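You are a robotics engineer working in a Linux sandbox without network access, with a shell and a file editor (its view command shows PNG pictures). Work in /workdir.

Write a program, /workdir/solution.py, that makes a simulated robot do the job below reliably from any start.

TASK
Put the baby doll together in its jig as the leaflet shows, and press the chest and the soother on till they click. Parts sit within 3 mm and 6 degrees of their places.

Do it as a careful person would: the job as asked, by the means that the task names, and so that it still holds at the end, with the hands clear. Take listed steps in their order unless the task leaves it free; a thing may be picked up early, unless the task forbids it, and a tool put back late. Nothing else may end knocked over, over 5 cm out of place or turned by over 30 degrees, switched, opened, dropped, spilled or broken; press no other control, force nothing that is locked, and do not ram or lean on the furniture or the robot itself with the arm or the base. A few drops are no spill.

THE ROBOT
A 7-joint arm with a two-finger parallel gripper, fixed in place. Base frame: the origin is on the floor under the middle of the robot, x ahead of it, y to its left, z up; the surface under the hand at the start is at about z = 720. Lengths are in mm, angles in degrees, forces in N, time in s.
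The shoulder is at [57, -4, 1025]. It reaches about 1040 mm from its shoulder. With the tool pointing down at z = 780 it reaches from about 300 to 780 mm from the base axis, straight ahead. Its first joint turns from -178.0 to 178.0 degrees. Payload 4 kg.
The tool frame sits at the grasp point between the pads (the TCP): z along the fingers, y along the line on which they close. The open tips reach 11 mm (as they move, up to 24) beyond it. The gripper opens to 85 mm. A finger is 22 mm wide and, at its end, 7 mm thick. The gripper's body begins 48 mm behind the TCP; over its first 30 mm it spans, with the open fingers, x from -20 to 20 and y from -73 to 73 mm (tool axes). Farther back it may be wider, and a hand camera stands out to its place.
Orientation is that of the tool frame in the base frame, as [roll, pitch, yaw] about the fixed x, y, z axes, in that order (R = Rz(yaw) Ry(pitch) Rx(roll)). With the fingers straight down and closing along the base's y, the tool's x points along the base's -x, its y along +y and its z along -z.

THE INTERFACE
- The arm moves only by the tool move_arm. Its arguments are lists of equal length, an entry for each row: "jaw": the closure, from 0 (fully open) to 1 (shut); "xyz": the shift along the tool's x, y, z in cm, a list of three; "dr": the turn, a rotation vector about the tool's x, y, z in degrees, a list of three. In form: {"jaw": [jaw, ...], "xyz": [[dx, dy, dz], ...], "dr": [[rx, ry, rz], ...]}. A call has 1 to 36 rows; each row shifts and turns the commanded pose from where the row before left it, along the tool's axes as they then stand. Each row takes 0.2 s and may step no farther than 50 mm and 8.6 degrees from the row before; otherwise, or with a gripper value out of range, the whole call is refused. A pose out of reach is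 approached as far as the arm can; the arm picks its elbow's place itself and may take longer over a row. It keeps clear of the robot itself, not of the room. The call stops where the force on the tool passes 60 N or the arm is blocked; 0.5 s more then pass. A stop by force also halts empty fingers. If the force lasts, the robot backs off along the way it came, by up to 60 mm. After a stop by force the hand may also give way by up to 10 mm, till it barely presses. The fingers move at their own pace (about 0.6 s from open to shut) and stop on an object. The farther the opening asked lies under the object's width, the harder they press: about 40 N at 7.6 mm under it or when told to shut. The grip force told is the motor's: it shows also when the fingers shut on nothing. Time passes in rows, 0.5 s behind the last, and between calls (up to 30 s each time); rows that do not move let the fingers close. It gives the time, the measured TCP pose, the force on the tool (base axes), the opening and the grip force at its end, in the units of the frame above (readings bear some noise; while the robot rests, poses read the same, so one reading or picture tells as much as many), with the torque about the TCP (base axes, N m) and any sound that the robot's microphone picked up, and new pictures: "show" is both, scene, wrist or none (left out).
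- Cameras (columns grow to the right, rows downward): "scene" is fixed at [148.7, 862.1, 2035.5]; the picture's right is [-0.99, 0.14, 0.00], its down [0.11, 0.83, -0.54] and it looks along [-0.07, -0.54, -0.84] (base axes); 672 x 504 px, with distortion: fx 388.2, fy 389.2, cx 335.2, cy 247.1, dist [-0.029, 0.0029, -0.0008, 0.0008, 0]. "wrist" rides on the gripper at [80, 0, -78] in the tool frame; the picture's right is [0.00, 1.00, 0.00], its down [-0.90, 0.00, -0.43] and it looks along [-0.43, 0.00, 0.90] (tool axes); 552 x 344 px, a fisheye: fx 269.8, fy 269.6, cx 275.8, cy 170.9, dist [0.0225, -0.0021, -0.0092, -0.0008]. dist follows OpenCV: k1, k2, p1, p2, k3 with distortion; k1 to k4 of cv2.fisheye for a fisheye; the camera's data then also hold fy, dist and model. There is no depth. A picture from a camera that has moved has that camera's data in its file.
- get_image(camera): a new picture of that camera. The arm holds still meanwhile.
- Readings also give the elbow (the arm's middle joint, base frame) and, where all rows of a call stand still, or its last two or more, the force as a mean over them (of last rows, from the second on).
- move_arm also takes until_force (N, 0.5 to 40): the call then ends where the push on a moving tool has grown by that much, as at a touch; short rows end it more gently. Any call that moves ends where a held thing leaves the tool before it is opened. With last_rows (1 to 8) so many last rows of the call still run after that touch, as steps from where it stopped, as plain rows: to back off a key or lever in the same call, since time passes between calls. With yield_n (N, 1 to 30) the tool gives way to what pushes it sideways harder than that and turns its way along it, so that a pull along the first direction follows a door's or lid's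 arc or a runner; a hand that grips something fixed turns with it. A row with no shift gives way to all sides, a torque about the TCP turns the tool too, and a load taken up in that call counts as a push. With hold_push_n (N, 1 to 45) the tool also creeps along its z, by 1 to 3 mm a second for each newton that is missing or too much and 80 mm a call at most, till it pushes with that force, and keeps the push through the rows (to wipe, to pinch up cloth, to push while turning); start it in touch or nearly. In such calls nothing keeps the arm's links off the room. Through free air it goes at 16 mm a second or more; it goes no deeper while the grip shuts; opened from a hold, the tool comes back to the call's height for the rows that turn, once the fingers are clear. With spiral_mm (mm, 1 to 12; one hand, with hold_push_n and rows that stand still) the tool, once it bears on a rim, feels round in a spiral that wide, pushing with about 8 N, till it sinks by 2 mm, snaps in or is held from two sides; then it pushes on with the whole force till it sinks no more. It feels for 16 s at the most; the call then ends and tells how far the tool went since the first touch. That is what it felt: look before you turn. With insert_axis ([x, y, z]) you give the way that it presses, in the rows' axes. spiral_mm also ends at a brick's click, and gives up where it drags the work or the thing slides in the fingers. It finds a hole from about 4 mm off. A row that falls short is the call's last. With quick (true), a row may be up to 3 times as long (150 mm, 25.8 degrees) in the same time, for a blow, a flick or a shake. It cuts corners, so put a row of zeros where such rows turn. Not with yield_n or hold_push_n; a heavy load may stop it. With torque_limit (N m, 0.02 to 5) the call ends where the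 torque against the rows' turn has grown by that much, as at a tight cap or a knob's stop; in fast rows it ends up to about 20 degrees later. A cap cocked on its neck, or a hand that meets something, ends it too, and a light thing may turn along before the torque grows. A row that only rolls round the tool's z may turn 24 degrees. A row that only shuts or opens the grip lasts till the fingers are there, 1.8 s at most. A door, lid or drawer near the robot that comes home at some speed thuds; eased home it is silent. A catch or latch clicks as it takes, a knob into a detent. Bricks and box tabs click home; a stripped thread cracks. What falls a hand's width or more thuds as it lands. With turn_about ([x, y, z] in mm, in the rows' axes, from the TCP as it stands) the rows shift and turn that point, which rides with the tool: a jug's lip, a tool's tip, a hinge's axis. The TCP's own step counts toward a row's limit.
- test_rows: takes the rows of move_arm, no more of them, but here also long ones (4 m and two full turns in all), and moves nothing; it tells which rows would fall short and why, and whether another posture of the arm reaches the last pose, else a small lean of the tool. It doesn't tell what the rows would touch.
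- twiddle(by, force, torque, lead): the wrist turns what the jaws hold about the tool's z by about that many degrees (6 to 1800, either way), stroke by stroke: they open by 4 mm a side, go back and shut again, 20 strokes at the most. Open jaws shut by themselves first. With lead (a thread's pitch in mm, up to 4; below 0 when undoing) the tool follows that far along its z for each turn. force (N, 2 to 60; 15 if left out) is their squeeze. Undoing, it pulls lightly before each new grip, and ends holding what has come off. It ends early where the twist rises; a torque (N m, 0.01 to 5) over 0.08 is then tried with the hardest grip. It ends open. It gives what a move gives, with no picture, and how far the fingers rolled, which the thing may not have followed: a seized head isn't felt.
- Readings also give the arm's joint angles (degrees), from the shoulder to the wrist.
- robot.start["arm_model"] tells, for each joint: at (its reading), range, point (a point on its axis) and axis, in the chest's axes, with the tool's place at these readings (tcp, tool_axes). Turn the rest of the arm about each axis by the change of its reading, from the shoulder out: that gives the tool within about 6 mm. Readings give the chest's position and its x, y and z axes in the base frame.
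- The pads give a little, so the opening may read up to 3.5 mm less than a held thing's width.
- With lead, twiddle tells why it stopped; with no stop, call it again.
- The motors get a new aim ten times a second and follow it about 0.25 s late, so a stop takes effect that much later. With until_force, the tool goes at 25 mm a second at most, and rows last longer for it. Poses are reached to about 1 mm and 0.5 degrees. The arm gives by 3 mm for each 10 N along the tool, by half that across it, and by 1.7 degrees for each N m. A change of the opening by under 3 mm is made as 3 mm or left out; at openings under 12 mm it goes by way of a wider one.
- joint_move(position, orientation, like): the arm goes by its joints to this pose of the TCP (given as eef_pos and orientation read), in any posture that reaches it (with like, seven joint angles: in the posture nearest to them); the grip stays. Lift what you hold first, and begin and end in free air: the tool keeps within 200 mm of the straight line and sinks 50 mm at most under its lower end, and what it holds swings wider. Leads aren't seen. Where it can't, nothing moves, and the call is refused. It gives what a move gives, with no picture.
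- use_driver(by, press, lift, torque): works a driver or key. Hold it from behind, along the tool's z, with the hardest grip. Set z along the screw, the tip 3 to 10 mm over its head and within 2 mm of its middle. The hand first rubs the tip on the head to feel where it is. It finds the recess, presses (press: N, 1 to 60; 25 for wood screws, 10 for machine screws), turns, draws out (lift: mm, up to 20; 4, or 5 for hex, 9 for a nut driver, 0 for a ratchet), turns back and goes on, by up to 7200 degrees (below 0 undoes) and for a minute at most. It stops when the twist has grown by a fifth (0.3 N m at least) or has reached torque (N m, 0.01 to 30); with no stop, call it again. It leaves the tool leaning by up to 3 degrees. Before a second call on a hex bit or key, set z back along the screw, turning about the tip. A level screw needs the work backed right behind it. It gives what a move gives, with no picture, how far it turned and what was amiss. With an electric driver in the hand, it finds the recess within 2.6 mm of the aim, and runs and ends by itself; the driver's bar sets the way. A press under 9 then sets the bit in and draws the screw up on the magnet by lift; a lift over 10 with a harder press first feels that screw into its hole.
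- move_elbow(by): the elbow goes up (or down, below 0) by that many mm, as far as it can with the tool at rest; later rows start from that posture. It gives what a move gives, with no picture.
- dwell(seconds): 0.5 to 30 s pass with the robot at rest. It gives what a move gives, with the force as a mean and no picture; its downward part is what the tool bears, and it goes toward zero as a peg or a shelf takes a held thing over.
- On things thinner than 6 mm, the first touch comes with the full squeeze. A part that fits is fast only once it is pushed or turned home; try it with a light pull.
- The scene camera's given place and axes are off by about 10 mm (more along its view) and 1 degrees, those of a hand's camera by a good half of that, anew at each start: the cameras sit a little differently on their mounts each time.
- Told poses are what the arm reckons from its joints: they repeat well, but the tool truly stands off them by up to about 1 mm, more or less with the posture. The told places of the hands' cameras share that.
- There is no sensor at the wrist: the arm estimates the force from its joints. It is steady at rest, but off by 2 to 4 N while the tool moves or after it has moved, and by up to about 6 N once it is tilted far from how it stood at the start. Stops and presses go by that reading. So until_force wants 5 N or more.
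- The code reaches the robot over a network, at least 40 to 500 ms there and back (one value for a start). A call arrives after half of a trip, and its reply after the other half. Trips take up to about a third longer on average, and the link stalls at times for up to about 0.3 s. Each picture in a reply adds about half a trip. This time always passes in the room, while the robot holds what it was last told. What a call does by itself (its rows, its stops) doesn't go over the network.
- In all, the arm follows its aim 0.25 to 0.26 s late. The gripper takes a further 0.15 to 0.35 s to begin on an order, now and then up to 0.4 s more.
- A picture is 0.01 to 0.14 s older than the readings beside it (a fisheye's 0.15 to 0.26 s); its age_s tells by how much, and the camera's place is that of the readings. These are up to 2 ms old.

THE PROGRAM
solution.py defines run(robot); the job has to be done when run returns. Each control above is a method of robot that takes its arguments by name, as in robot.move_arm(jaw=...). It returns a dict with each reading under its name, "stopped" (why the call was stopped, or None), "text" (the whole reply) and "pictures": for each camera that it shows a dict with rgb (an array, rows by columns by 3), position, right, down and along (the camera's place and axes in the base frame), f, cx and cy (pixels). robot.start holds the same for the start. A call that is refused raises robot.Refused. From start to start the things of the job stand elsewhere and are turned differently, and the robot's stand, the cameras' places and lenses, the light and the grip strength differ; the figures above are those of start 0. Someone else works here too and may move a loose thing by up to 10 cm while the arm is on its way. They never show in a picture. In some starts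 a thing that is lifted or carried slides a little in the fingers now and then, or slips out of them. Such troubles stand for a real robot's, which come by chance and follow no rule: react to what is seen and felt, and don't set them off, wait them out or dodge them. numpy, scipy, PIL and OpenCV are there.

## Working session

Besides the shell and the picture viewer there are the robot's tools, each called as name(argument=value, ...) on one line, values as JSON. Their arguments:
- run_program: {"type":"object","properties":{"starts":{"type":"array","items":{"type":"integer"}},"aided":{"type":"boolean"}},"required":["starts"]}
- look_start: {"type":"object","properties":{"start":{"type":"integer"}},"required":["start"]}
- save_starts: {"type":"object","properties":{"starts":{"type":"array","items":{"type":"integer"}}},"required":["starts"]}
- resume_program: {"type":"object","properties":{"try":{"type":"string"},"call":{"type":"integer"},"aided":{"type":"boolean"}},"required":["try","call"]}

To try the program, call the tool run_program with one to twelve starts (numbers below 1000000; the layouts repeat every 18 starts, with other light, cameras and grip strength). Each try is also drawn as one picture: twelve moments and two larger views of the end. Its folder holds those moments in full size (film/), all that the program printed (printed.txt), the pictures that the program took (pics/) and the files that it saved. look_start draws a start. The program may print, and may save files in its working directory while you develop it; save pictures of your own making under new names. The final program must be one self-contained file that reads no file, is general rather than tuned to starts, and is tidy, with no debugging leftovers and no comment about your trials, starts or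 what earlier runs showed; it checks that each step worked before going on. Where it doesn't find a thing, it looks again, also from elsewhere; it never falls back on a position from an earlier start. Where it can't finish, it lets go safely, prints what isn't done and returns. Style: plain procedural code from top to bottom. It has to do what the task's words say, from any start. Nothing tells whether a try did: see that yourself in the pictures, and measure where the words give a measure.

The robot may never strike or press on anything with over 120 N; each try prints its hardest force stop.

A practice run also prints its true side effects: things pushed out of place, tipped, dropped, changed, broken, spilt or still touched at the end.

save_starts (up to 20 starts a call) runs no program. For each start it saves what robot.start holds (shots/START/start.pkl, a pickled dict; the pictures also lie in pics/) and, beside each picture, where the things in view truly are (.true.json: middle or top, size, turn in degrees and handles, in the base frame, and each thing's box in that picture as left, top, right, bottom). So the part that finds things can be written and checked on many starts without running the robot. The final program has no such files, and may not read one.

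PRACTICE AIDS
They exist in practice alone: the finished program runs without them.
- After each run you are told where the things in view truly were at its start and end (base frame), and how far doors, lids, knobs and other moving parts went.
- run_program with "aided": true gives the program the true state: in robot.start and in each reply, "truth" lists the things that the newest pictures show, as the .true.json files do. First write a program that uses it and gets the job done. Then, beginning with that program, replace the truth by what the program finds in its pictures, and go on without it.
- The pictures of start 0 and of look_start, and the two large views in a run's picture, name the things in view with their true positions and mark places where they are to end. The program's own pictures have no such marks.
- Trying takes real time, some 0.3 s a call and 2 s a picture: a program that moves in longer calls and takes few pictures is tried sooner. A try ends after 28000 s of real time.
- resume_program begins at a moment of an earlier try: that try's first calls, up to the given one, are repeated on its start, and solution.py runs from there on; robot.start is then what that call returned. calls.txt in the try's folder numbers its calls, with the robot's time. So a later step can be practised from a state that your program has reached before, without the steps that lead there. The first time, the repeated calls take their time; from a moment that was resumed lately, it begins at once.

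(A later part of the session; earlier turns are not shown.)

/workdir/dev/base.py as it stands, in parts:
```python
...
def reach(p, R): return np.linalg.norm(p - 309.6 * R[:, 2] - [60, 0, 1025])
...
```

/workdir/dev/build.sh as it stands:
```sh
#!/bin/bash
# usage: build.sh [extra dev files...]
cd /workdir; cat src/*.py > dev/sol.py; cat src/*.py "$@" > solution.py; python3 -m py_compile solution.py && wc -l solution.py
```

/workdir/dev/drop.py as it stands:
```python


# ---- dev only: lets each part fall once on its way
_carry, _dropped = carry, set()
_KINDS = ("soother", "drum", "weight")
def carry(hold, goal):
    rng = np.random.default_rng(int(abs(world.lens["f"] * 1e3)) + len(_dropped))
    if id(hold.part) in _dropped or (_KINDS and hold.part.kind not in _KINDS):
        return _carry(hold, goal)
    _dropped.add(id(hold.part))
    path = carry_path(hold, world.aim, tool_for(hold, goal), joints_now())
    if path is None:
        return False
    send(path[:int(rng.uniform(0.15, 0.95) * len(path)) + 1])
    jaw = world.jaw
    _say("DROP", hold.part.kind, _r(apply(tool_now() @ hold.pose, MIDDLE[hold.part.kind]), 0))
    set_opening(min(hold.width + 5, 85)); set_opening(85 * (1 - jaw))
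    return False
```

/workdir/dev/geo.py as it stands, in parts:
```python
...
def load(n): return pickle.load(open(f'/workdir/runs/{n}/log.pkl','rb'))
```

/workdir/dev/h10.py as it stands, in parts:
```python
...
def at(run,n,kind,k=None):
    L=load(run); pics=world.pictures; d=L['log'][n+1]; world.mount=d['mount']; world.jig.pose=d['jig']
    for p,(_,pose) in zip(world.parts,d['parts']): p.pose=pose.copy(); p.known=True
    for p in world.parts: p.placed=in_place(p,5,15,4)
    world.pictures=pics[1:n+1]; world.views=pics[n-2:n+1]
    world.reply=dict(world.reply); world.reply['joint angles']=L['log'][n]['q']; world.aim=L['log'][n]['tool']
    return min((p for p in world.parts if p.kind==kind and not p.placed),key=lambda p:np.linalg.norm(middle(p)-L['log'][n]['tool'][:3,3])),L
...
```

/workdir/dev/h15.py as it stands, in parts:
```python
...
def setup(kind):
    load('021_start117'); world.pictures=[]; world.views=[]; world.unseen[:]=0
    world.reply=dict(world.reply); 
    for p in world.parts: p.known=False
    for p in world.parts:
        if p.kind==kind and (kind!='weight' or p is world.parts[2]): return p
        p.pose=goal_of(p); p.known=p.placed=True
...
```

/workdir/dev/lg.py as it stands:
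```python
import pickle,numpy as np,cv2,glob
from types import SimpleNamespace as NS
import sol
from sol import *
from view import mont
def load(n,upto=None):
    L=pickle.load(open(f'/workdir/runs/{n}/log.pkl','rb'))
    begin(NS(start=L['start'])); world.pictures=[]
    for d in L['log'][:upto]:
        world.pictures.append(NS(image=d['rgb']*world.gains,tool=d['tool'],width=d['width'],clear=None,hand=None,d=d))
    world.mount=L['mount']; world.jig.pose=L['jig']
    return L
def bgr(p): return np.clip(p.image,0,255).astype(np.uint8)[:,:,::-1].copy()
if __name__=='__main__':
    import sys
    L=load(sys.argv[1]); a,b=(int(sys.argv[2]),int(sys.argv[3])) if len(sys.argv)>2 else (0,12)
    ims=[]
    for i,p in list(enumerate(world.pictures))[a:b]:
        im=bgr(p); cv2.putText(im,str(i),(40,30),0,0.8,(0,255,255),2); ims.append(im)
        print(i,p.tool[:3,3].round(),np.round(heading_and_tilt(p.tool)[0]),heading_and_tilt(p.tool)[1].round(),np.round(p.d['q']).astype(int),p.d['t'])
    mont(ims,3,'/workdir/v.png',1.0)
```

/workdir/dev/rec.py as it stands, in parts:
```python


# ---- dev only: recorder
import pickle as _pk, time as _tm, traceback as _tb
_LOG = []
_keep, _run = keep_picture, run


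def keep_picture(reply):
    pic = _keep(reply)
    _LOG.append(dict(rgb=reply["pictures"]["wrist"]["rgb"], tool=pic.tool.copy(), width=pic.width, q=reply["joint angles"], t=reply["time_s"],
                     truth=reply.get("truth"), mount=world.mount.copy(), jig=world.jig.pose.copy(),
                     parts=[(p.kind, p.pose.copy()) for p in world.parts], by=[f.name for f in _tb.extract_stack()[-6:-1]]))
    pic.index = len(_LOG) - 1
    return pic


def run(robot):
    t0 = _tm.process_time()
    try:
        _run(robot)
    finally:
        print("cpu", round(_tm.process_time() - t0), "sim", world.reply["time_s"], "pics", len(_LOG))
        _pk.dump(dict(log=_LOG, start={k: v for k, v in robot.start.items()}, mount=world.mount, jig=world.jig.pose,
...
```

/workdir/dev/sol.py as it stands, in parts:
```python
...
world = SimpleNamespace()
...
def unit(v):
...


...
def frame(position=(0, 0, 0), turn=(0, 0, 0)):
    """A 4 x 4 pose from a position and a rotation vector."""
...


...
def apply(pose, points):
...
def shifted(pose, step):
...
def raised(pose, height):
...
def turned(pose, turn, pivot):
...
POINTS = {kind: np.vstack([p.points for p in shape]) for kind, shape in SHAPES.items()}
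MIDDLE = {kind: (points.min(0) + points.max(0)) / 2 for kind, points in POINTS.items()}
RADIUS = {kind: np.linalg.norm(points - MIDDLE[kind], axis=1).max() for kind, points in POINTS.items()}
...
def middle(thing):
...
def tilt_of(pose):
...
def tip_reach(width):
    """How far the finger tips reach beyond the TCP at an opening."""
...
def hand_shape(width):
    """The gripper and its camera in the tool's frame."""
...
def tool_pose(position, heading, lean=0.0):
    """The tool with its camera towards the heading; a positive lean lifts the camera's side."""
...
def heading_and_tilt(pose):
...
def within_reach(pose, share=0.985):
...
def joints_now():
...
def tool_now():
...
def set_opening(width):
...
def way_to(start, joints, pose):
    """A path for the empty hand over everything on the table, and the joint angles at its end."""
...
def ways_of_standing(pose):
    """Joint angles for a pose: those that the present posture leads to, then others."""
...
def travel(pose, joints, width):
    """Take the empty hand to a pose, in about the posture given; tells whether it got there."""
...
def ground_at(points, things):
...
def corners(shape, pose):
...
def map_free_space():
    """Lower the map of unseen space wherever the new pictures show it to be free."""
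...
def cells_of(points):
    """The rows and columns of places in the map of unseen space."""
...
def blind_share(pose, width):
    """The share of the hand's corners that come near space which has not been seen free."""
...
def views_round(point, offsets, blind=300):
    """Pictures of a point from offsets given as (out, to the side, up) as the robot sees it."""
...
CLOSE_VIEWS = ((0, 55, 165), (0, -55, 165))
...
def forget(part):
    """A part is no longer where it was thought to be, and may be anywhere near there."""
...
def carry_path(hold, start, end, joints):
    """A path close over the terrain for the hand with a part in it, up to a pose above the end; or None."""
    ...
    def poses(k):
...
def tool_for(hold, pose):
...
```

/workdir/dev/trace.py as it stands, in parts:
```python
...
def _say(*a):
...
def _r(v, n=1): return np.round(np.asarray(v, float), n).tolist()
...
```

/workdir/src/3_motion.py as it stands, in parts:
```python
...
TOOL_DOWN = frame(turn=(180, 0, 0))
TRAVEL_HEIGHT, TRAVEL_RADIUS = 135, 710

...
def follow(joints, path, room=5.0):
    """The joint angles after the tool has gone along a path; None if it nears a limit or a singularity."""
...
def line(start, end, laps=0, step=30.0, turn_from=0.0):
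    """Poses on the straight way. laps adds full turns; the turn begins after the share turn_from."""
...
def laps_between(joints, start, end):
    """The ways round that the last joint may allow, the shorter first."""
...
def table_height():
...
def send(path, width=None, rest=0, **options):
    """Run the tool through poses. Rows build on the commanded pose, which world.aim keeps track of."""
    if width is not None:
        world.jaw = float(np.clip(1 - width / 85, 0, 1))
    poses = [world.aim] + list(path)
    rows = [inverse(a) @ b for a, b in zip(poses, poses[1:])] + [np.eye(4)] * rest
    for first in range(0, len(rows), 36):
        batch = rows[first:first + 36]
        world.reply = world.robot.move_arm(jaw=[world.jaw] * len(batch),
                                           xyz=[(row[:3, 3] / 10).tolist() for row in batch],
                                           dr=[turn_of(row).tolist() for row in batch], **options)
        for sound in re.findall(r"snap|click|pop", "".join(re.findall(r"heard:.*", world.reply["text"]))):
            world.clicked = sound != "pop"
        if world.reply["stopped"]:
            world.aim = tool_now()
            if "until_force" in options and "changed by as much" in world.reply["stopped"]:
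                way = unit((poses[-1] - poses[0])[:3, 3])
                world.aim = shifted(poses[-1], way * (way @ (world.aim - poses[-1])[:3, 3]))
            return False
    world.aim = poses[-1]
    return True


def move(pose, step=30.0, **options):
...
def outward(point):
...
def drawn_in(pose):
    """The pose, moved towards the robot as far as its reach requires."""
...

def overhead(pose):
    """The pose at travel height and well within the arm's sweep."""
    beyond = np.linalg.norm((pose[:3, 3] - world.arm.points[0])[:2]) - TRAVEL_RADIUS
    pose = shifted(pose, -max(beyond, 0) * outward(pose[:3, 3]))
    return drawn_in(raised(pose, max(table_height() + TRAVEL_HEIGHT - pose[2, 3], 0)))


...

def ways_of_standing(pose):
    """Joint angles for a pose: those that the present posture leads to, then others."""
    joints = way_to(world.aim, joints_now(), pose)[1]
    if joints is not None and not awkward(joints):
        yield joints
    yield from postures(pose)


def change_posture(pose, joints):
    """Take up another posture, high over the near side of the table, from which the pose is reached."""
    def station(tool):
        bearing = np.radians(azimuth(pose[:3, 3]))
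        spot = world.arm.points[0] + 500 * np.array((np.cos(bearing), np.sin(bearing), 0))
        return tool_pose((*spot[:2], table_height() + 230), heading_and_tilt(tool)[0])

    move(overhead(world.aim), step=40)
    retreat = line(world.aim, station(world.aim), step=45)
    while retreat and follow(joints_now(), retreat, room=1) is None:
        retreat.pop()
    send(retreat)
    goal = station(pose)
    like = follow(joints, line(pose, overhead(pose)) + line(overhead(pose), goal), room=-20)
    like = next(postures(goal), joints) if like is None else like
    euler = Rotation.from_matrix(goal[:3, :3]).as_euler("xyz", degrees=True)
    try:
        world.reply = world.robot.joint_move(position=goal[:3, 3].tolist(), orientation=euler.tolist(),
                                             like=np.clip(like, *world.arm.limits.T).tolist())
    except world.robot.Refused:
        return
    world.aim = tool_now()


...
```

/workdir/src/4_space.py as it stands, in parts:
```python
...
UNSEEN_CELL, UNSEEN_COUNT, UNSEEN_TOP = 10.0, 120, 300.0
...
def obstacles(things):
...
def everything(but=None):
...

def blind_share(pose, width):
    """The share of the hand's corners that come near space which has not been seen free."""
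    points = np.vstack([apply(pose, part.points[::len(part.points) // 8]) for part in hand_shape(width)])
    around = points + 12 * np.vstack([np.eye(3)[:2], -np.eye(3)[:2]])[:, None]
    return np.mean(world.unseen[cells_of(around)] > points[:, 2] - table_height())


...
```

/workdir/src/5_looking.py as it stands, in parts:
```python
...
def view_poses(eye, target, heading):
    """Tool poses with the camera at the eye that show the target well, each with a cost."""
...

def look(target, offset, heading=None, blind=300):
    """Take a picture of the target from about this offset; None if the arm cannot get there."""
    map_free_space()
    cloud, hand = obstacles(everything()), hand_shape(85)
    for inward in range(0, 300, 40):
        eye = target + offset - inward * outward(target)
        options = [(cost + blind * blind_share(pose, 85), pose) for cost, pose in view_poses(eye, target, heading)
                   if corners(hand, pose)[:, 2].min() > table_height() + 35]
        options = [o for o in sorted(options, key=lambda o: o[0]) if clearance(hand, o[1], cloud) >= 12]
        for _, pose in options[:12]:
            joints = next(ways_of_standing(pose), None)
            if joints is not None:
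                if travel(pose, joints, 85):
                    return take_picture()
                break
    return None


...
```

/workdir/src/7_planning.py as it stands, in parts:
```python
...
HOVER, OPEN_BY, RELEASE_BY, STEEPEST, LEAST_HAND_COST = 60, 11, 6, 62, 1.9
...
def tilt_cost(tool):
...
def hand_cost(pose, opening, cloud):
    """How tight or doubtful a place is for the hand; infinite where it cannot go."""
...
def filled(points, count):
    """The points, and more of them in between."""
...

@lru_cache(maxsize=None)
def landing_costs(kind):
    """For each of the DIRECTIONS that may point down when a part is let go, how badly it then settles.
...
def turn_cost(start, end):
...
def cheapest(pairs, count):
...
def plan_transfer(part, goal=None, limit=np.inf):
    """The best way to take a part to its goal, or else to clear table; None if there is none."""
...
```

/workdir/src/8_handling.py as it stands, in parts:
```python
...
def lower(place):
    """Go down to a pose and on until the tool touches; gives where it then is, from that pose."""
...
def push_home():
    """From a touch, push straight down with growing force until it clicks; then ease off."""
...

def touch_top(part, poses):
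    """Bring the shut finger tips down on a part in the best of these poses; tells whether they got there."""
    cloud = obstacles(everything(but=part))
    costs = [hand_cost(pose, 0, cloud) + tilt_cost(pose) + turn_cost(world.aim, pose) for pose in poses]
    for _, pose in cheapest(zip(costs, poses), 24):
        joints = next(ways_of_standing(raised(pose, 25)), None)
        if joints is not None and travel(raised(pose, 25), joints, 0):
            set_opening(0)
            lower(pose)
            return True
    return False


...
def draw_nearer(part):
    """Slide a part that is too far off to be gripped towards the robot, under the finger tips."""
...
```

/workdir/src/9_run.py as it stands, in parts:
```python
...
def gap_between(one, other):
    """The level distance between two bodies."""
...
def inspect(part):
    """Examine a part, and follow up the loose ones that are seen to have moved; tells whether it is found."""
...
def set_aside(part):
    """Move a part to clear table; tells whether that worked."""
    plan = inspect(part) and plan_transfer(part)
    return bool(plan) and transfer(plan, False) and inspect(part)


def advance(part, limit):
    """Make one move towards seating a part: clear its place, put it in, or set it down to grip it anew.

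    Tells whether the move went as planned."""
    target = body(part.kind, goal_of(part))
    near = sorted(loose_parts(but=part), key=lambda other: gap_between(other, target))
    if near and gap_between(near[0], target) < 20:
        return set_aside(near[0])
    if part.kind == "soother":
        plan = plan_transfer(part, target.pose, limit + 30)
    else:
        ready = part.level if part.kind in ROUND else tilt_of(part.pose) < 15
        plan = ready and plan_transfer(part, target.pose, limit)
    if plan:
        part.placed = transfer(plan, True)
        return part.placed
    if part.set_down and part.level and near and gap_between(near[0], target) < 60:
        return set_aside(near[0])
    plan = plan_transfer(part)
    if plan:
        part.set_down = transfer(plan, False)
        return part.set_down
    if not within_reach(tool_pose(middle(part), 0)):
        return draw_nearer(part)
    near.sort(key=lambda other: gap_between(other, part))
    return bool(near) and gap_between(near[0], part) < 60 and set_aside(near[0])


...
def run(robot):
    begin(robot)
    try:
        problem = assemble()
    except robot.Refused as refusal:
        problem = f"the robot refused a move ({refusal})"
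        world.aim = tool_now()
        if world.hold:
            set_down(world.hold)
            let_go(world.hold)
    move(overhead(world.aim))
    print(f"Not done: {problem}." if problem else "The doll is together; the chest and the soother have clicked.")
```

View /workdir/v.png

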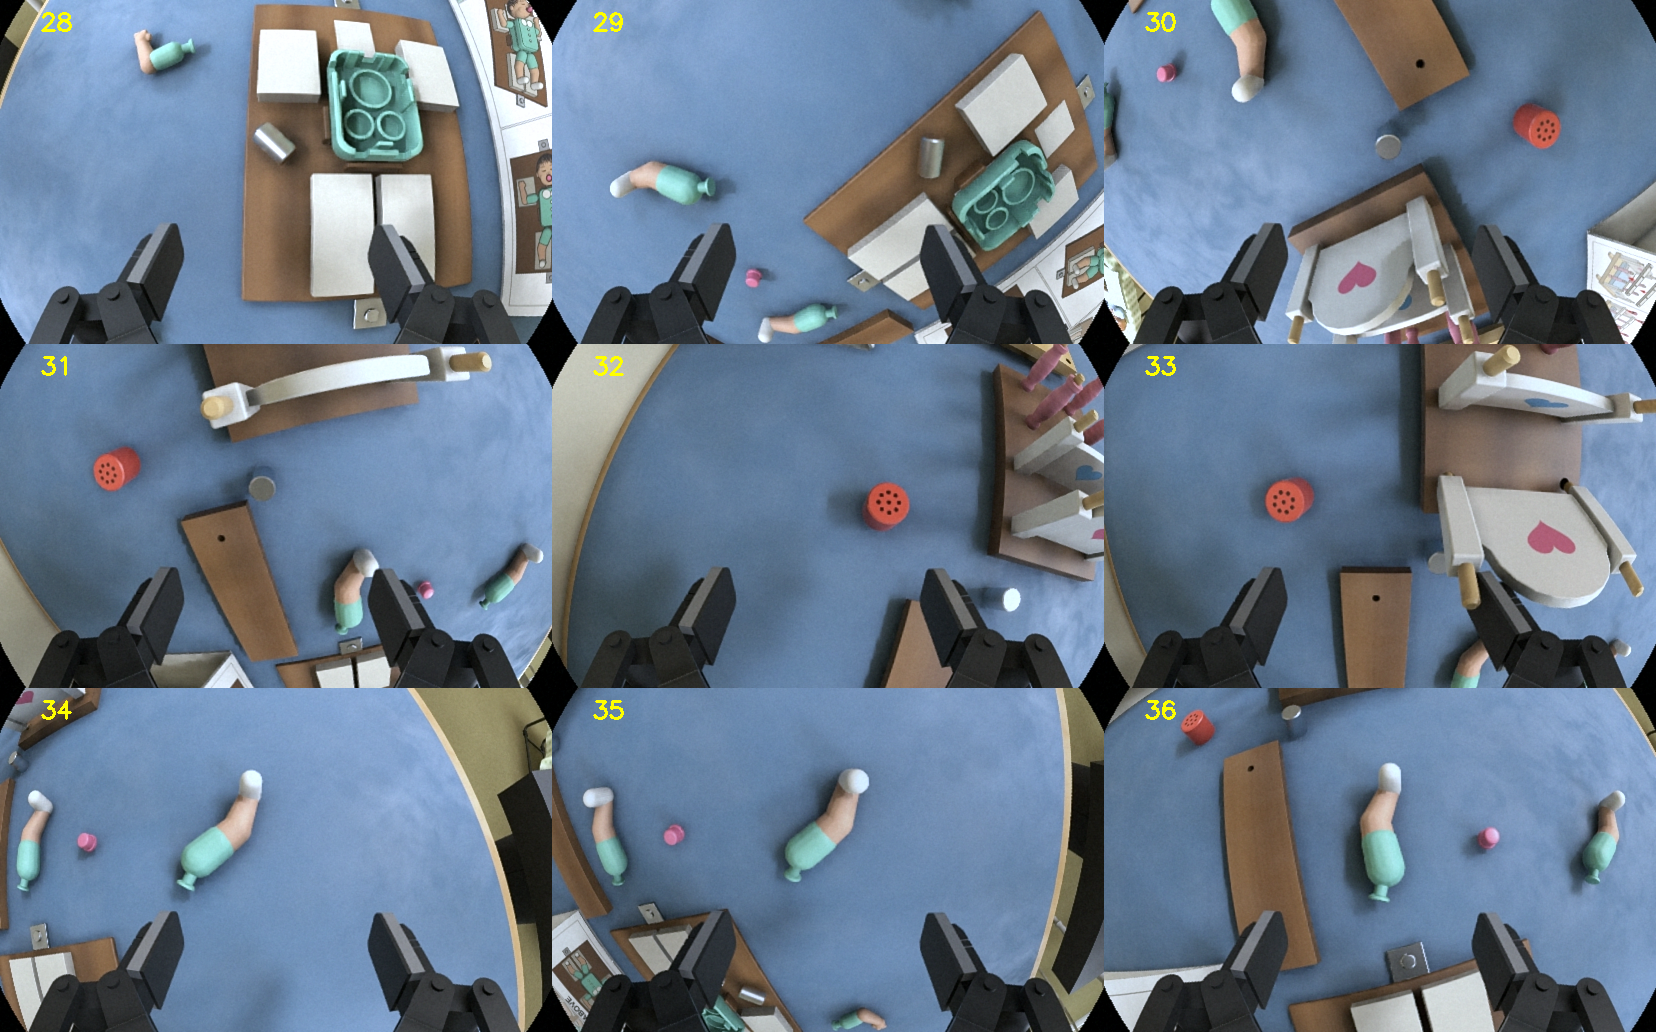

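```bash
cd /workdir/dev; cat > h16.py <<'E'
from h10 import *
np.set_printoptions(suppress=True,linewidth=200)
run,n='021_start115',32
p,L=at(run,n,'drum'); world.pictures=world.pictures[6:]
pics=list(world.pictures)
def fake(pose,joints,width):
    path,end=way_to(world.aim,joints_now(),pose)
    for q in path: print(q[:3,3].round(),round(heading_and_tilt(q)[0]),heading_and_tilt(q)[1].round(),round(blind_share(q,85),3), corners(hand_shape(85),q)[:,2].min().round())
    return False
sol.travel=fake
map_free_space()
c=middle(p); print(c)
for y in range(-400,-260,10): print(y,' '.join(f"{world.unseen[cells_of(np.array((x,y,0.)))]:3.0f}" for x in range(580,860,10)))
views_round(c,CLOSE_VIEWS[1:])
E
python3 h16.py
```

```text
[ 794.16859827 -332.12063473  731.55898729]
-400   0 300 300 300 300  35  35 300  35  90  90 130 300  90  15   0   0   0   0   0   0   0   0   0   0   0   0   0
-390   0 300 300 300 300 300 300 130 130  90  90 130  90  35  35   0   0   0   0   0   0   0   0   0   0   0   0   0
-380   0 300 300 300 180 180 130 130  60  60 130 130  60  60  15   0   0   0   0   0   0   0   0   0   0   0   0   0
-370   0 300 300 180 180 180 130 130 300 300  90  90  60  60  15   0   0   0   0   0   0   0   0   0   0   0   0   0
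-360   0 180 300 300 180 180 130 300 300  90  90  90  90  60  15   0   0   0   0   0   0   0   0   0   0   0   0   0
-350   0  90 300  90  90 180 180 300 130 130  90 130  90   0   0   0   0   0   0   0   0   0   0   0   0   0   0   0
-340   0  35  90 180 130 130 130 130 130 130 130 130  90   0   0   0   0   0   0   0   0   0   0   0   0   0   0   0
-330   0  35  35  60  90  90  90  90  90  90  90   0   0   0   0   0   0   0   0   0   0   0   0   0   0   0   0   0
-320   0   0   0   0   0   0   0   0   0   0   0   0   0   0   0   0   0   0   0   0   0   0   0   0   0   0   0   0
-310   0   0   0   0   0   0   0   0   0   0   0   0   0   0   0   0   0   0   0   0   0   0   0   0   0   0   0   0
-300   0   0   0   0   0   0   0   0   0   0   0   0   0   0   0   0   0   0   0   0   0   0   0   0   0   0   0   0
-290   0   0   0   0   0   0   0   0   0   0   0   0   0   0   0   0   0   0   0   0   0   0   0   0   0   0   0   0
-280   0   0   0   0   0   0   0   0   0   0   0   0   0   0  15  15  15  35  35   0   0   0   0   0   0   0   0   0
-270   0   0   0   0   0   0   0   0   0   0   0   0   0   0  35  35  35  35  35  15   0   0   0   0   0   0   0   0
[ 785. -260.  811.] -75 [-37. -10.   0.] 0.006 796.0
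[ 757. -250.  833.] -75 [-37. -10.   0.] 0.003 818.0
[ 728. -240.  855.] -75 [-37. -10.   0.] 0.0 840.0
[ 723. -251.  855.] -72 [-32.  -9.   0.] 0.0 839.0
[ 718. -263.  855.] -70 [-28.  -9.   0.] 0.0 839.0
[ 713. -275.  855.] -67 [-24.  -8.   0.] 0.0 839.0
[ 708. -287.  855.] -65 [-19.  -7.   0.] 0.0 840.0
[ 703. -299.  855.] -62 [-15.  -7.   0.] 0.017 841.0
[ 698. -310.  855.] -60 [-10.  -6.   0.] 0.068 842.0
[ 713. -317.  838.] -60 [-10.  -6.   0.] 0.099 826.0
[ 728. -325.  822.] -60 [-10.  -6.   0.] 0.099 809.0
[ 743. -332.  805.] -60 [-10.  -6.   0.] 0.128 792.0
[ 785. -260.  811.] -75 [-37. -10.   0.] 0.006 796.0
[ 757. -250.  833.] -75 [-37. -10.   0.] 0.003 818.0
[ 728. -240.  855.] -75 [-37. -10.   0.] 0.0 840.0
[ 724. -249.  855.] -77 [-33.  -8.   0.] 0.0 839.0
[ 721. -258.  855.] -80 [-29.  -7.   0.] 0.0 839.0
[ 717. -267.  855.] -82 [-24.  -5.   0.] 0.0 839.0
[ 713. -276.  855.] -85 [-20.  -3.   0.] 0.0 840.0
[ 710. -285.  855.] -87 [-16.  -2.   0.] 0.0 841.0
[ 706. -294.  855.] -90 [-12.   0.   0.] 0.003 842.0
[ 721. -301.  830.] -90 [-12.   0.   0.] 0.003 817.0
[ 735. -308.  805.] -90 [-12.   0.   0.] 0.003 792.0
[ 785. -260.  811.] -75 [-37. -10.   0.] 0.006 796.0
[ 757. -250.  833.] -75 [-37. -10.   0.] 0.003 818.0
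[ 728. -240.  855.] -75 [-37. -10.   0.] 0.0 840.0
[ 726. -243.  855.] -78 [-33.  -9.   0.] 0.0 839.0
[ 725. -246.  855.] -81 [-29.  -8.   0.] 0.0 838.0
[ 723. -250.  855.] -84 [-26.  -7.   0.] 0.0 837.0
[ 721. -253.  855.] -87 [-22.  -6.   0.] 0.0 837.0
[ 719. -256.  855.] -90 [-18.  -5.   0.] 0.0 837.0
[ 717. -259.  855.] -93 [-15.  -4.   0.] 0.0 838.0
[ 715. -263.  855.] -96 [-11.  -3.   0.] 0.0 839.0
[ 714. -266.  855.] -99 [-7. -2.  0.] 0.0 840.0
[ 712. -269.  855.] -102 [-4. -1.  0.] 0.011 842.0
[ 710. -273.  855.] -105 [ 0.  0. -0.] 0.006 844.0
[ 714. -274.  837.] -105 [ 0.  0. -0.] 0.006 826.0
[ 719. -276.  819.] -105 [ 0.  0. -0.] 0.006 808.0
[ 785. -260.  811.] -75 [-37. -10.   0.] 0.006 796.0
[ 757. -250.  833.] -75 [-37. -10.   0.] 0.003 818.0
[ 728. -240.  855.] -75 [-37. -10.   0.] 0.0 840.0
[ 727. -242.  855.] -80 [-35. -10.   0.] 0.0 837.0
[ 726. -245.  855.] -85 [-32. -10.   0.] 0.0 834.0
[ 725. -248.  855.] -90 [-30. -10.   0.] 0.0 832.0
[ 724. -251.  855.] -95 [-28. -10.   0.] 0.0 830.0
[ 722. -254.  855.] -100 [-26. -10.   0.] 0.0 829.0
[ 721. -257.  855.] -105 [-24. -11.   0.] 0.0 828.0
[ 720. -260.  855.] -110 [-21. -11.   0.] 0.0 828.0
[ 719. -262.  855.] -115 [-19. -11.   0.] 0.0 828.0
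[ 718. -265.  855.] -120 [-17. -11.   0.] 0.0 828.0
[ 717. -268.  855.] -125 [-15. -11.   0.] 0.006 829.0
[ 716. -271.  855.] -130 [-12. -11.   0.] 0.003 830.0
[ 714. -274.  855.] -135 [-10. -11.   0.] 0.003 832.0
[ 713. -277.  855.] -140 [ -8. -11.   0.] 0.003 833.0
[ 712. -279.  855.] -145 [ -6. -11.   0.] 0.0 834.0
[ 711. -282.  855.] -150 [ -4. -11.   0.] 0.006 836.0
[ 710. -285.  855.] -155 [ -1. -11.   0.] 0.011 838.0
[ 709. -288.  855.] -160 [  1. -12.   0.] 0.011 840.0
[ 707. -291.  855.] -165 [  3. -12.   0.] 0.009 842.0
[ 728. -300.  846.] -165 [  3. -12.   0.] 0.009 833.0
[ 749. -310.  836.] -165 [  3. -12.   0.] 0.009 823.0
[ 785. -260.  811.] -75 [-37. -10.   0.] 0.006 796.0
[ 757. -250.  833.] -75 [-37. -10.   0.] 0.003 818.0
[ 728. -240.  855.] -75 [-37. -10.   0.] 0.0 840.0
[ 727. -242.  855.] -79 [-34. -10.   0.] 0.0 837.0
[ 725. -244.  855.] -84 [-32. -10.   0.] 0.0 835.0
[ 724. -246.  855.] -89 [-29. -10.   0.] 0.0 833.0
[ 722. -248.  855.] -94 [-26. -10.   0.] 0.0 831.0
[ 721. -250.  855.] -98 [-23. -10.   0.] 0.0 830.0
[ 719. -252.  855.] -103 [-21. -10.   0.] 0.0 830.0
[ 718. -254.  855.] -108 [-18. -10.   0.] 0.0 829.0
[ 716. -256.  855.] -112 [-15. -10.   0.] 0.0 830.0
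[ 715. -258.  855.] -117 [-13. -10.   0.] 0.0 831.0
[ 713. -260.  855.] -122 [-10. -10.   0.] 0.003 832.0
[ 712. -262.  855.] -126 [ -7. -10.   0.] 0.006 834.0
[ 710. -263.  855.] -131 [ -5. -10.   0.] 0.006 835.0
[ 709. -265.  855.] -136 [ -2. -10.   0.] 0.003 836.0
[ 707. -267.  855.] -141 [  1. -10.   0.] 0.0 838.0
[ 706. -269.  855.] -145 [  3. -10.   0.] 0.003 840.0
[ 704. -271.  855.] -150 [  6. -10.   0.] 0.009 842.0
[ 704. -271.  836.] -150 [  6. -10.   0.] 0.014 823.0
```

```bash
cd /workdir; ls shots | tr '\n' ' '; python3 - <<'E'
import json,glob
seen={}
for f in sorted(glob.glob('shots/*/pics/*scene*.true.json')):
    d=json.load(open(f)); s=f.split('/')[1]
    things=d if isinstance(d,list) else d.get('things',d)
    for t in things:
        c=t.get('centre') or t.get('top'); sz=t.get('size')
        if not c or not sz: continue
        top=c[2]+sz[2]/2 if 'centre' in t else c[2]
        r=((c[0]-57)**2+c[1]**2)**.5
        if top>790 and r<950: seen.setdefault(t['name'],[]).append((s,[round(x) for x in c],[round(x) for x in sz]))
for k,v in seen.items(): print(k,len(v),v[:3], 'ymin/max',min(x[1][1] for x in v),max(x[1][1] for x in v),'top',max(x[1][2]+x[2][2]/2 for x in v))
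E
```

```text
0 1 10 11 12 13 14 15 16 17 2 3 4 5 6 7 8 9 headboard 4 [('11', [648, -295, 773], [14, 104, 97]), ('14', [698, -195, 773], [14, 104, 97]), ('2', [648, -195, 773], [14, 104, 97])] ymin/max -345 -195 top 821.5
footboard 3 [('11', [648, -345, 773], [14, 104, 96]), ('14', [698, -245, 773], [14, 104, 96]), ('2', [648, -245, 773], [14, 104, 96])] ymin/max -345 -245 top 821.0
spindle 6 [('11', [618, -395, 767], [14, 14, 85]), ('14', [668, -295, 767], [14, 14, 85]), ('14', [668, -341, 767], [14, 14, 85])] ymin/max -395 -295 top 809.5
leaflet 2 [('13', [912, -62, 853], [420, 193, 265]), ('4', [925, 58, 853], [420, 193, 265])] ymin/max -62 58 top 985.5
```

```bash
cd /workdir; grep -n "overhead(\|TRAVEL_\|blind_share(" src/*.py | grep -v overhead_map; cp -r src /tmp/src_021; python3 - <<'E'
def sub(p,old,new):
    s=open(p).read(); assert s.count(old)==1,(p,old,s.count(old)); open(p,'w').write(s.replace(old,new))
p='src/3_motion.py'
sub(p,"TRAVEL_HEIGHT, TRAVEL_RADIUS = 135, 710","TRAVEL_HEIGHT, TRAVEL_RADIUS = 124, 710")
sub(p,"""    poses = [world.aim] + list(path)
    rows =""","""    poses = [world.aim]
    for pose in path:
        poses += line(poses[-1], pose, step=49)
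    rows =""")
s=open(p).read()
old=s[s.index("def overhead(pose):"):s.index("def ways_of_standing")]
new='''def aloft(pose):
    """The pose, lifted so that the whole hand is at travel height."""
    return raised(pose, max(table_height() + TRAVEL_HEIGHT - corners(hand_shape(85), pose)[:, 2].min(), 0))


def way_up(pose):
    """A path up to travel height, and then inwards until it is well within the arm's sweep."""
    top = drawn_in(aloft(pose))
    beyond = np.linalg.norm((top[:3, 3] - world.arm.points[0])[:2]) - TRAVEL_RADIUS
    return line(pose, top) + (line(top, shifted(top, -beyond * outward(top[:3, 3]))) if beyond > 0 else [])


def way_to(start, joints, pose):
    """A path for the empty hand over everything on the table, and the joint angles at its end."""
    up, (first_down, *down) = way_up(start), way_up(pose)[::-1]
    for laps in laps_between(joints, up[-1], first_down):
        path = up + [aloft(across) for across in line(up[-1], first_down, laps, step=45)] + down + [pose]
        end = follow(joints, path, room=3)
        if end is not None:
            return path, end
    return None, None


'''
sub(p,old,new)
sub(p,"    move(overhead(world.aim), step=40)\n","    send(way_up(world.aim))\n")
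sub(p,"follow(joints, line(pose, overhead(pose)) + line(overhead(pose), goal), room=-20)","follow(joints, way_up(pose) + line(way_up(pose)[-1], goal), room=-20)")
sub('src/9_run.py',"    move(overhead(world.aim))\n","    send(way_up(world.aim))\n")
p='src/4_space.py'
sub(p,'''def blind_share(pose, width):
    """The share of the hand's corners that come near space which has not been seen free."""''','''def blind_share(pose, width, ceiling=UNSEEN_TOP):
    """The share of the hand's corners that come near space, under a ceiling, which has not been seen free."""''')
sub(p,"np.mean(world.unseen[cells_of(around)] > points","np.mean(np.minimum(world.unseen[cells_of(around)], ceiling) > points")
p='src/5_looking.py'
s=open(p).read()
old=s[s.index("def look(target"):s.index("        options = [o for o in sorted")]
new='''def look(target, offset, heading=None, blind=300):
    """Take a picture of the target from about this offset; None if the arm cannot get there.

    The camera goes nearer to the robot where it is out of reach, and higher where something may be in the way."""
    map_free_space()
    cloud, hand = obstacles(everything()), hand_shape(85)
    for inward, up in sorted(product(range(0, 300, 40), (0, 25, 55, 90)), key=sum):
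        eye = target + offset - inward * outward(target) + (0, 0, up)
        options = [(cost + blind * blind_share(pose, 85), pose) for cost, pose in view_poses(eye, target, heading)
                   if corners(hand, pose)[:, 2].min() > table_height() + 35
                   and not blind_share(pose, 85, TRAVEL_HEIGHT - 10)]
'''
sub(p,old,new)
E
sed -n 1,45p src/5_looking.py
```

```text
src/3_motion.py:6:TRAVEL_HEIGHT, TRAVEL_RADIUS = 135, 710
src/3_motion.py:181:def overhead(pose):
src/3_motion.py:183:    beyond = np.linalg.norm((pose[:3, 3] - world.arm.points[0])[:2]) - TRAVEL_RADIUS
src/3_motion.py:185:    return drawn_in(raised(pose, max(table_height() + TRAVEL_HEIGHT - pose[2, 3], 0)))
src/3_motion.py:190:    first, last = overhead(start), overhead(pose)
src/3_motion.py:214:    move(overhead(world.aim), step=40)
src/3_motion.py:220:    like = follow(joints, line(pose, overhead(pose)) + line(overhead(pose), goal), room=-20)
src/4_space.py:105:def blind_share(pose, width):
src/5_looking.py:25:        options = [(cost + blind * blind_share(pose, 85), pose) for cost, pose in view_poses(eye, target, heading)
src/7_planning.py:96:    return 12 / (gap + 0.3) + 200 * blind_share(pose, opening) + max(roll - 150, 0) / 5
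src/7_planning.py:145:        blind = max(blind_share(pose, width) for pose in across)
src/9_run.py:172:    move(overhead(world.aim))


# ----------------------------------------------------------------- looking

def view_poses(eye, target, heading):
    """Tool poses with the camera at the eye that show the target well, each with a cost."""
    joints, now = joints_now(), heading_and_tilt(world.aim)[0]
    for side, lean in product(range(-180, 180, 15), (0, 12, 25, 38, -12)):
        pose = tool_pose((0, 0, 0), side, lean)
        pose[:3, 3] = eye - apply(pose, world.mount[:3, 3])
        u, v = pixels(apply(inverse(pose @ world.mount), target)) - (world.lens["cx"], world.lens["cy"] - 25)
        if abs(u) < 130 and abs(v) < 75 and within_reach(pose):
            roll = wrap(side - azimuth(pose[:3, 3]))
            turn = abs(roll - joints[6]) / 3 if heading is None else abs(wrap(side - heading)) * 2
            yield (np.hypot(u / 2, v) + abs(lean) + turn + 2 * max(abs(roll) - 150, 0)
                   + abs(wrap(side - now)) / 10), pose


def look(target, offset, heading=None, blind=300):
    """Take a picture of the target from about this offset; None if the arm cannot get there.

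    The camera goes nearer to the robot where it is out of reach, and higher where something may be in the way."""
    map_free_space()
    cloud, hand = obstacles(everything()), hand_shape(85)
    for inward, up in sorted(product(range(0, 300, 40), (0, 25, 55, 90)), key=sum):
        eye = target + offset - inward * outward(target) + (0, 0, up)
        options = [(cost + blind * blind_share(pose, 85), pose) for cost, pose in view_poses(eye, target, heading)
                   if corners(hand, pose)[:, 2].min() > table_height() + 35
                   and not blind_share(pose, 85, TRAVEL_HEIGHT - 10)]
        options = [o for o in sorted(options, key=lambda o: o[0]) if clearance(hand, o[1], cloud) >= 12]
        for _, pose in options[:12]:
            joints = next(ways_of_standing(pose), None)
            if joints is not None:
                if travel(pose, joints, 85):
                    return take_picture()
                break
    return None


def edge_lines(image, faint):
    """For each pixel the direction of the edge there, as the cosine and sine of twice its angle."""
    image = cv2.GaussianBlur(np.float32(image), (0, 0), 0.7)
    dx, dy = (np.atleast_3d(cv2.Sobel(image, -1, k, 1 - k, scale=0.125)) for k in (1, 0))
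    lines = np.dstack([(dx * dx - dy * dy).sum(-1), 2 * (dx * dy).sum(-1)])
    return lines / (np.linalg.norm(lines, axis=-1, keepdims=True) + faint)
```

```bash
cd /workdir; grep -c "TRAVEL failed" runs/0{19,20,21}_start*/trace.txt | grep -v ":0"; python3 - <<'E'
def sub(p,old,new):
    s=open(p).read(); assert s.count(old)==1,(p,old,s.count(old)); open(p,'w').write(s.replace(old,new))
p='src/8_handling.py'
s=open(p).read()
old=s[s.index("def touch_top"):]
new='''def touch_top(part, poses, onward=np.zeros(3)):
    """Bring the shut finger tips down on a part in the best of these poses; tells whether they got there.

    The pose has to leave room for an onward shift."""
    cloud = obstacles(everything(but=part))
    costs = [max(hand_cost(shifted(pose, share * onward), 0, cloud) for share in (0, 0.25, 0.5, 1))
             + tilt_cost(pose) + turn_cost(world.aim, pose) for pose in poses]
    for _, pose in cheapest(zip(costs, poses), 24):
        joints = next(ways_of_standing(raised(pose, 25)), None)
        if joints is not None and travel(raised(pose, 25), joints, 0):
            set_opening(0)
            lower(pose)
            return True
    return False


def press(part):
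    """Push a part down with the shut finger tips until it clicks."""
    top = apply(part.pose, (0, 0, POINTS[part.kind][:, 2].max()))
    if touch_top(part, [raised(tool_pose(top, heading), tip_reach(0)) for heading in range(0, 360, 15)]):
        push_home()
        move(raised(world.aim, HOVER), step=10)


def slide_free(part):
    """Slide a part that cannot be gripped where it lies to a better place, under the finger tips."""
    surface = obstacles([part])
    top = surface[(surface[:, 2] - np.linalg.norm((surface - middle(part))[:, :2], axis=1)).argmax()]
    poses = [tool_pose(top, heading, lean) @ frame((11 * np.sign(lean), 0, -tip_reach(0)))
             for heading in range(0, 360, 15) for lean in range(-36, 61, 12)]
    for step in slides(part):
        if touch_top(part, poses, step):
            move(raised(world.aim, -1.5))
            move(shifted(world.aim, step), step=4, until_force=20)
            move(raised(world.aim, HOVER), step=10)
            part.pose = shifted(part.pose, step / 2)
            forget(part)
            return True
    return False
'''
sub(p,old,new)
p='src/7_planning.py'
sub(p,'''@lru_cache(maxsize=None)
def landing_costs''','''def slides(part, count=6):
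    """Level shifts by which a part can slide unhindered; first those that end with room and within reach."""
    others, points = everything(but=part), apply(part.pose, POINTS[part.kind][::len(POINTS[part.kind]) // 60])
    steps = np.array([np.outer(range(0, 81, 4), frame(turn=(0, 0, way))[:3, 0]) for way in range(0, 360, 15)])
    climbs = (ground_at(points + steps[:, :, None], others) - points[:, 2]).max(-1)
    unhindered = np.maximum.accumulate(climbs, axis=1) < max(climbs[0, 0], 0) + 3
    ends, cloud = middle(part) + steps, obstacles(others)
    room = cKDTree(cloud * (1, 1, 0) + (cloud < middle(part) - 3) * (0, 0, 100)).query(ends * (1, 1, 0))[0]
    far = np.maximum(np.linalg.norm((ends - world.arm.points[0])[..., :2], axis=-1) - TRAVEL_RADIUS, 0)
    merit = np.minimum(room, RADIUS[part.kind] + 30) - far - 0.1 * np.linalg.norm(steps, axis=-1)
    merit = np.where(unhindered, merit - merit[0, 0], 0)
    ways = np.argsort(-merit.max(1))[:count]
    return [steps[way, merit[way].argmax()] for way in ways if merit[way].max() > 1]


@lru_cache(maxsize=None)
def landing_costs''')
p='src/9_run.py'
sub(p,'''    if not within_reach(tool_pose(middle(part), 0)):
        return draw_nearer(part)
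    near.sort(key=lambda other: gap_between(other, part))
    return bool(near) and gap_between(near[0], part) < 60 and set_aside(near[0])
''','''    near.sort(key=lambda other: gap_between(other, part))
    return bool(near) and gap_between(near[0], part) < 40 and set_aside(near[0]) or slide_free(part)
''')
E
sed -i 's/draw_nearer/slide_free/' dev/trace.py; dev/build.sh dev/rec.py dev/trace.py dev/drop.py; cd dev; cat > h17.py <<'E'
from h15 import *
def job2(a):
    kind,(name,d,pose)=a
    p=setup(kind); p.known=True; p.pose=pose; t=time.time(); out=[]
    sol.travel=lambda pose,j,w: out.append(f"h{heading_and_tilt(pose)[0]:.0f} t{180-tilt_of(pose):.0f}") or True
    sol.set_opening=sol.lower=lambda *a,**k:None
    steps=[]
    sol.move=lambda pose,**k: steps.append((pose-world.aim)[:3,3])
    sol.forget=lambda p:None
    n=len(slides(p)); ok=slide_free(p); t=time.time()-t
    if not ok: return f"{name} ways {n} NO SLIDE {t:.0f}s"
    step=steps[1]; res=[]
    for s in (0.5,1):
        q=shifted(pose,step*s); pts=apply(q,filled(POINTS[kind],25))
        p.pose=raised(q,(ground_at(pts,everything(but=p))-pts[:,2]).max())
        res.append(plan_transfer(p) is not None)
    return f"{name} ways {n} {out} step {(step@world.jig.pose[:3,:3]).round()} {res} {t:.0f}s"
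if __name__=='__main__':
    with Pool(2) as P:
        for r in P.imap(job2,[(k,x) for k in ('weight','drum','soother') for x in pickle.load(open(f'/tmp/cov_{k}.pkl','rb')) if x[1]=='None']): print(r,flush=True)
E
time OMP_NUM_THREADS=1 OPENBLAS_NUM_THREADS=1 python3 h17.py
```

```text
runs/020_start115/trace.txt:8
runs/021_start115/trace.txt:2
2095 solution.py
weight 19 at 7 49 yaw 106 h 12.6 tilt 90 2s ways 6 ['h150 t12'] step [26. 45. -0.] [True, True] 1s
weight 27 at -15 10 yaw 34 h 30.1 tilt 120 1s ways 0 NO SLIDE 0s
weight 36 at -12 8 yaw 336 h 30.7 tilt 108 1s ways 1 ['h150 t0'] step [ 3. -2.  0.] [True, True] 0s
drum 24 at -7 7 yaw 169 h 34.8 tilt 72 2s ways 0 NO SLIDE 0s
soother 0 at 40 -35 yaw 46 h 18.3 tilt 92 2s ways 6 ['h15 t12'] step [  0. -48.   0.] [True, True] 1s
soother 3 at -47 -27 yaw 307 h 11.3 tilt 98 2s ways 0 NO SLIDE 0s
soother 8 at 3 53 yaw 165 h 11.3 tilt 98 2s ways 6 ['h150 t12'] step [28. 28.  0.] [True, True] 1s
soother 9 at 86 -5 yaw 199 h 22.2 tilt 98 1s ways 6 ['h-15 t24'] step [72.  0.  0.] [True, True] 1s
soother 12 at -42 47 yaw 37 h 25.2 tilt 98 1s ways 6 ['h-135 t12'] step [-80.  -0.  -0.] [True, True] 1s
soother 13 at 87 50 yaw 301 h 11.3 tilt 98 2s ways 6 ['h150 t12'] step [-0. 32. -0.] [True, True] 1s
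soother 14 at 78 -1 yaw 257 h 21.4 tilt 92 2s ways 3 ['h120 t24'] step [76.  0.  0.] [True, True] 1s
soother 18 at 5 42 yaw 114 h 11.3 tilt 98 2s ways 6 ['h0 t12'] step [26. 45. -0.] [True, True] 1s
soother 19 at 6 51 yaw 99 h 11.3 tilt 98 2s ways 6 ['h150 t12'] step [28. 28.  0.] [True, True] 1s
soother 21 at 76 -0 yaw 273 h 21.4 tilt 98 2s ways 3 ['h120 t24'] step [76.  0.  0.] [True, True] 1s
soother 22 at 4 -47 yaw 42 h 11.3 tilt 98 2s ways 6 ['h30 t12'] step [ 31. -31.   0.] [True, True] 1s
soother 23 at 40 32 yaw 29 h 18.6 tilt 128 2s ways 6 ['h-15 t12'] step [-0. 36. -0.] [True, True] 1s
soother 25 at -46 -51 yaw 67 h 25.2 tilt 98 2s ways 6 ['h150 t12'] step [-77.  21.  -0.] [True, True] 1s
soother 26 at 22 -42 yaw 61 h 11.3 tilt 98 2s ways 6 ['h15 t12'] step [  9. -35.   0.] [True, True] 1s
soother 27 at 55 -39 yaw 49 h 22.2 tilt 98 2s ways 6 ['h150 t12'] step [ -8. -31.   0.] [True, True] 1s
soother 29 at -44 23 yaw 189 h 45.8 tilt 68 1s ways 6 ['h150 t12'] step [-10.  39.  -0.] [True, True] 1s
soother 34 at -74 45 yaw 79 h 11.3 tilt 98 2s ways 6 ['h30 t12'] step [-31.  18.  -0.] [True, True] 1s
soother 36 at -46 -22 yaw 327 h 45.8 tilt 68 1s ways 6 ['h-135 t12'] step [  0. -44.   0.] [True, True] 1s
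soother 38 at 2 -42 yaw 305 h 11.3 tilt 98 2s ways 6 ['h45 t60'] step [ 40. -40.   0.] [True, True] 1s
real	1m31.431s
user	2m44.504s
sys	0m6.019s
```

```bash
cd /workdir; python3 - <<'E'
def sub(p,old,new):
    s=open(p).read(); assert s.count(old)==1,(p,old,s.count(old)); open(p,'w').write(s.replace(old,new))
p='src/9_run.py'
sub(p,'''    """Move a part to clear table; tells whether that worked."""
    plan = inspect(part) and plan_transfer(part)
    return bool(plan) and transfer(plan, False) and inspect(part)
''','''    """Move a part to clear table, or at least to where it can be gripped; tells whether that worked."""
    if not inspect(part):
        return False
    plan = plan_transfer(part)
    return (transfer(plan, False) if plan else slide_free(part)) and inspect(part)
''')
sub(p,'''    return bool(near) and gap_between(near[0], part) < 40 and set_aside(near[0]) or slide_free(part)
''','''    return set_aside(near[0]) if near and gap_between(near[0], part) < 30 else slide_free(part)
''')
E
cat > dev/drop2.py <<'E'


# ---- dev only: lets round parts fall into tight spots
_transfer, _carry, _count, _doll = transfer, carry, {}, [False]
_TIMES = {"soother": 2, "drum": 1, "weight": 1}
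_SPOTS = {"soother": [(5, 44), (22, 42), (45, 36), (80, 0), (60, 0), (-46, 52), (-47, 30), (10, 40)],
          "drum": [(-12, 9), (-5, 8), (8, 48), (30, 45), (-20, 4)], "weight": [(-15, 10), (-3, 7), (5, 45), (-24, 12), (0, 0)]}
def transfer(plan, into_doll):
    _doll[0] = into_doll
    return _transfer(plan, into_doll)
def carry(hold, goal):
    n = _count.get(id(hold.part), 0)
    if not _doll[0] or n >= _TIMES.get(hold.part.kind, 0):
        return _carry(hold, goal)
    rng = np.random.default_rng(int(abs(world.lens["f"] * 1e3)) + sum(_count.values()))
    _count[id(hold.part)] = n + 1
    spots = _SPOTS[hold.part.kind]
    x, y = spots[rng.integers(len(spots))]
    spot = apply(world.jig.pose, (x, y * rng.choice((-1, 1)), 0))
    g = shifted(goal, (spot - apply(goal, MIDDLE[hold.part.kind])) * (1, 1, 0))
    path = carry_path(hold, world.aim, tool_for(hold, g), joints_now())
    if path is None:
        return _carry(hold, goal)
    send(path)
    move(turned(raised(world.aim, 4), 14 * unit((*rng.normal(size=2), 0)), apply(world.aim @ hold.pose, MIDDLE[hold.part.kind])))
    jaw = world.jaw
    _say("DROP", hold.part.kind, (x, y), _r(apply(tool_now() @ hold.pose, MIDDLE[hold.part.kind]), 0))
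    set_opening(min(hold.width + 5, 85)); set_opening(85 * (1 - jaw))
    return False
E
dev/build.sh dev/rec.py dev/trace.py dev/drop2.py
```

```text
2108 solution.py
```

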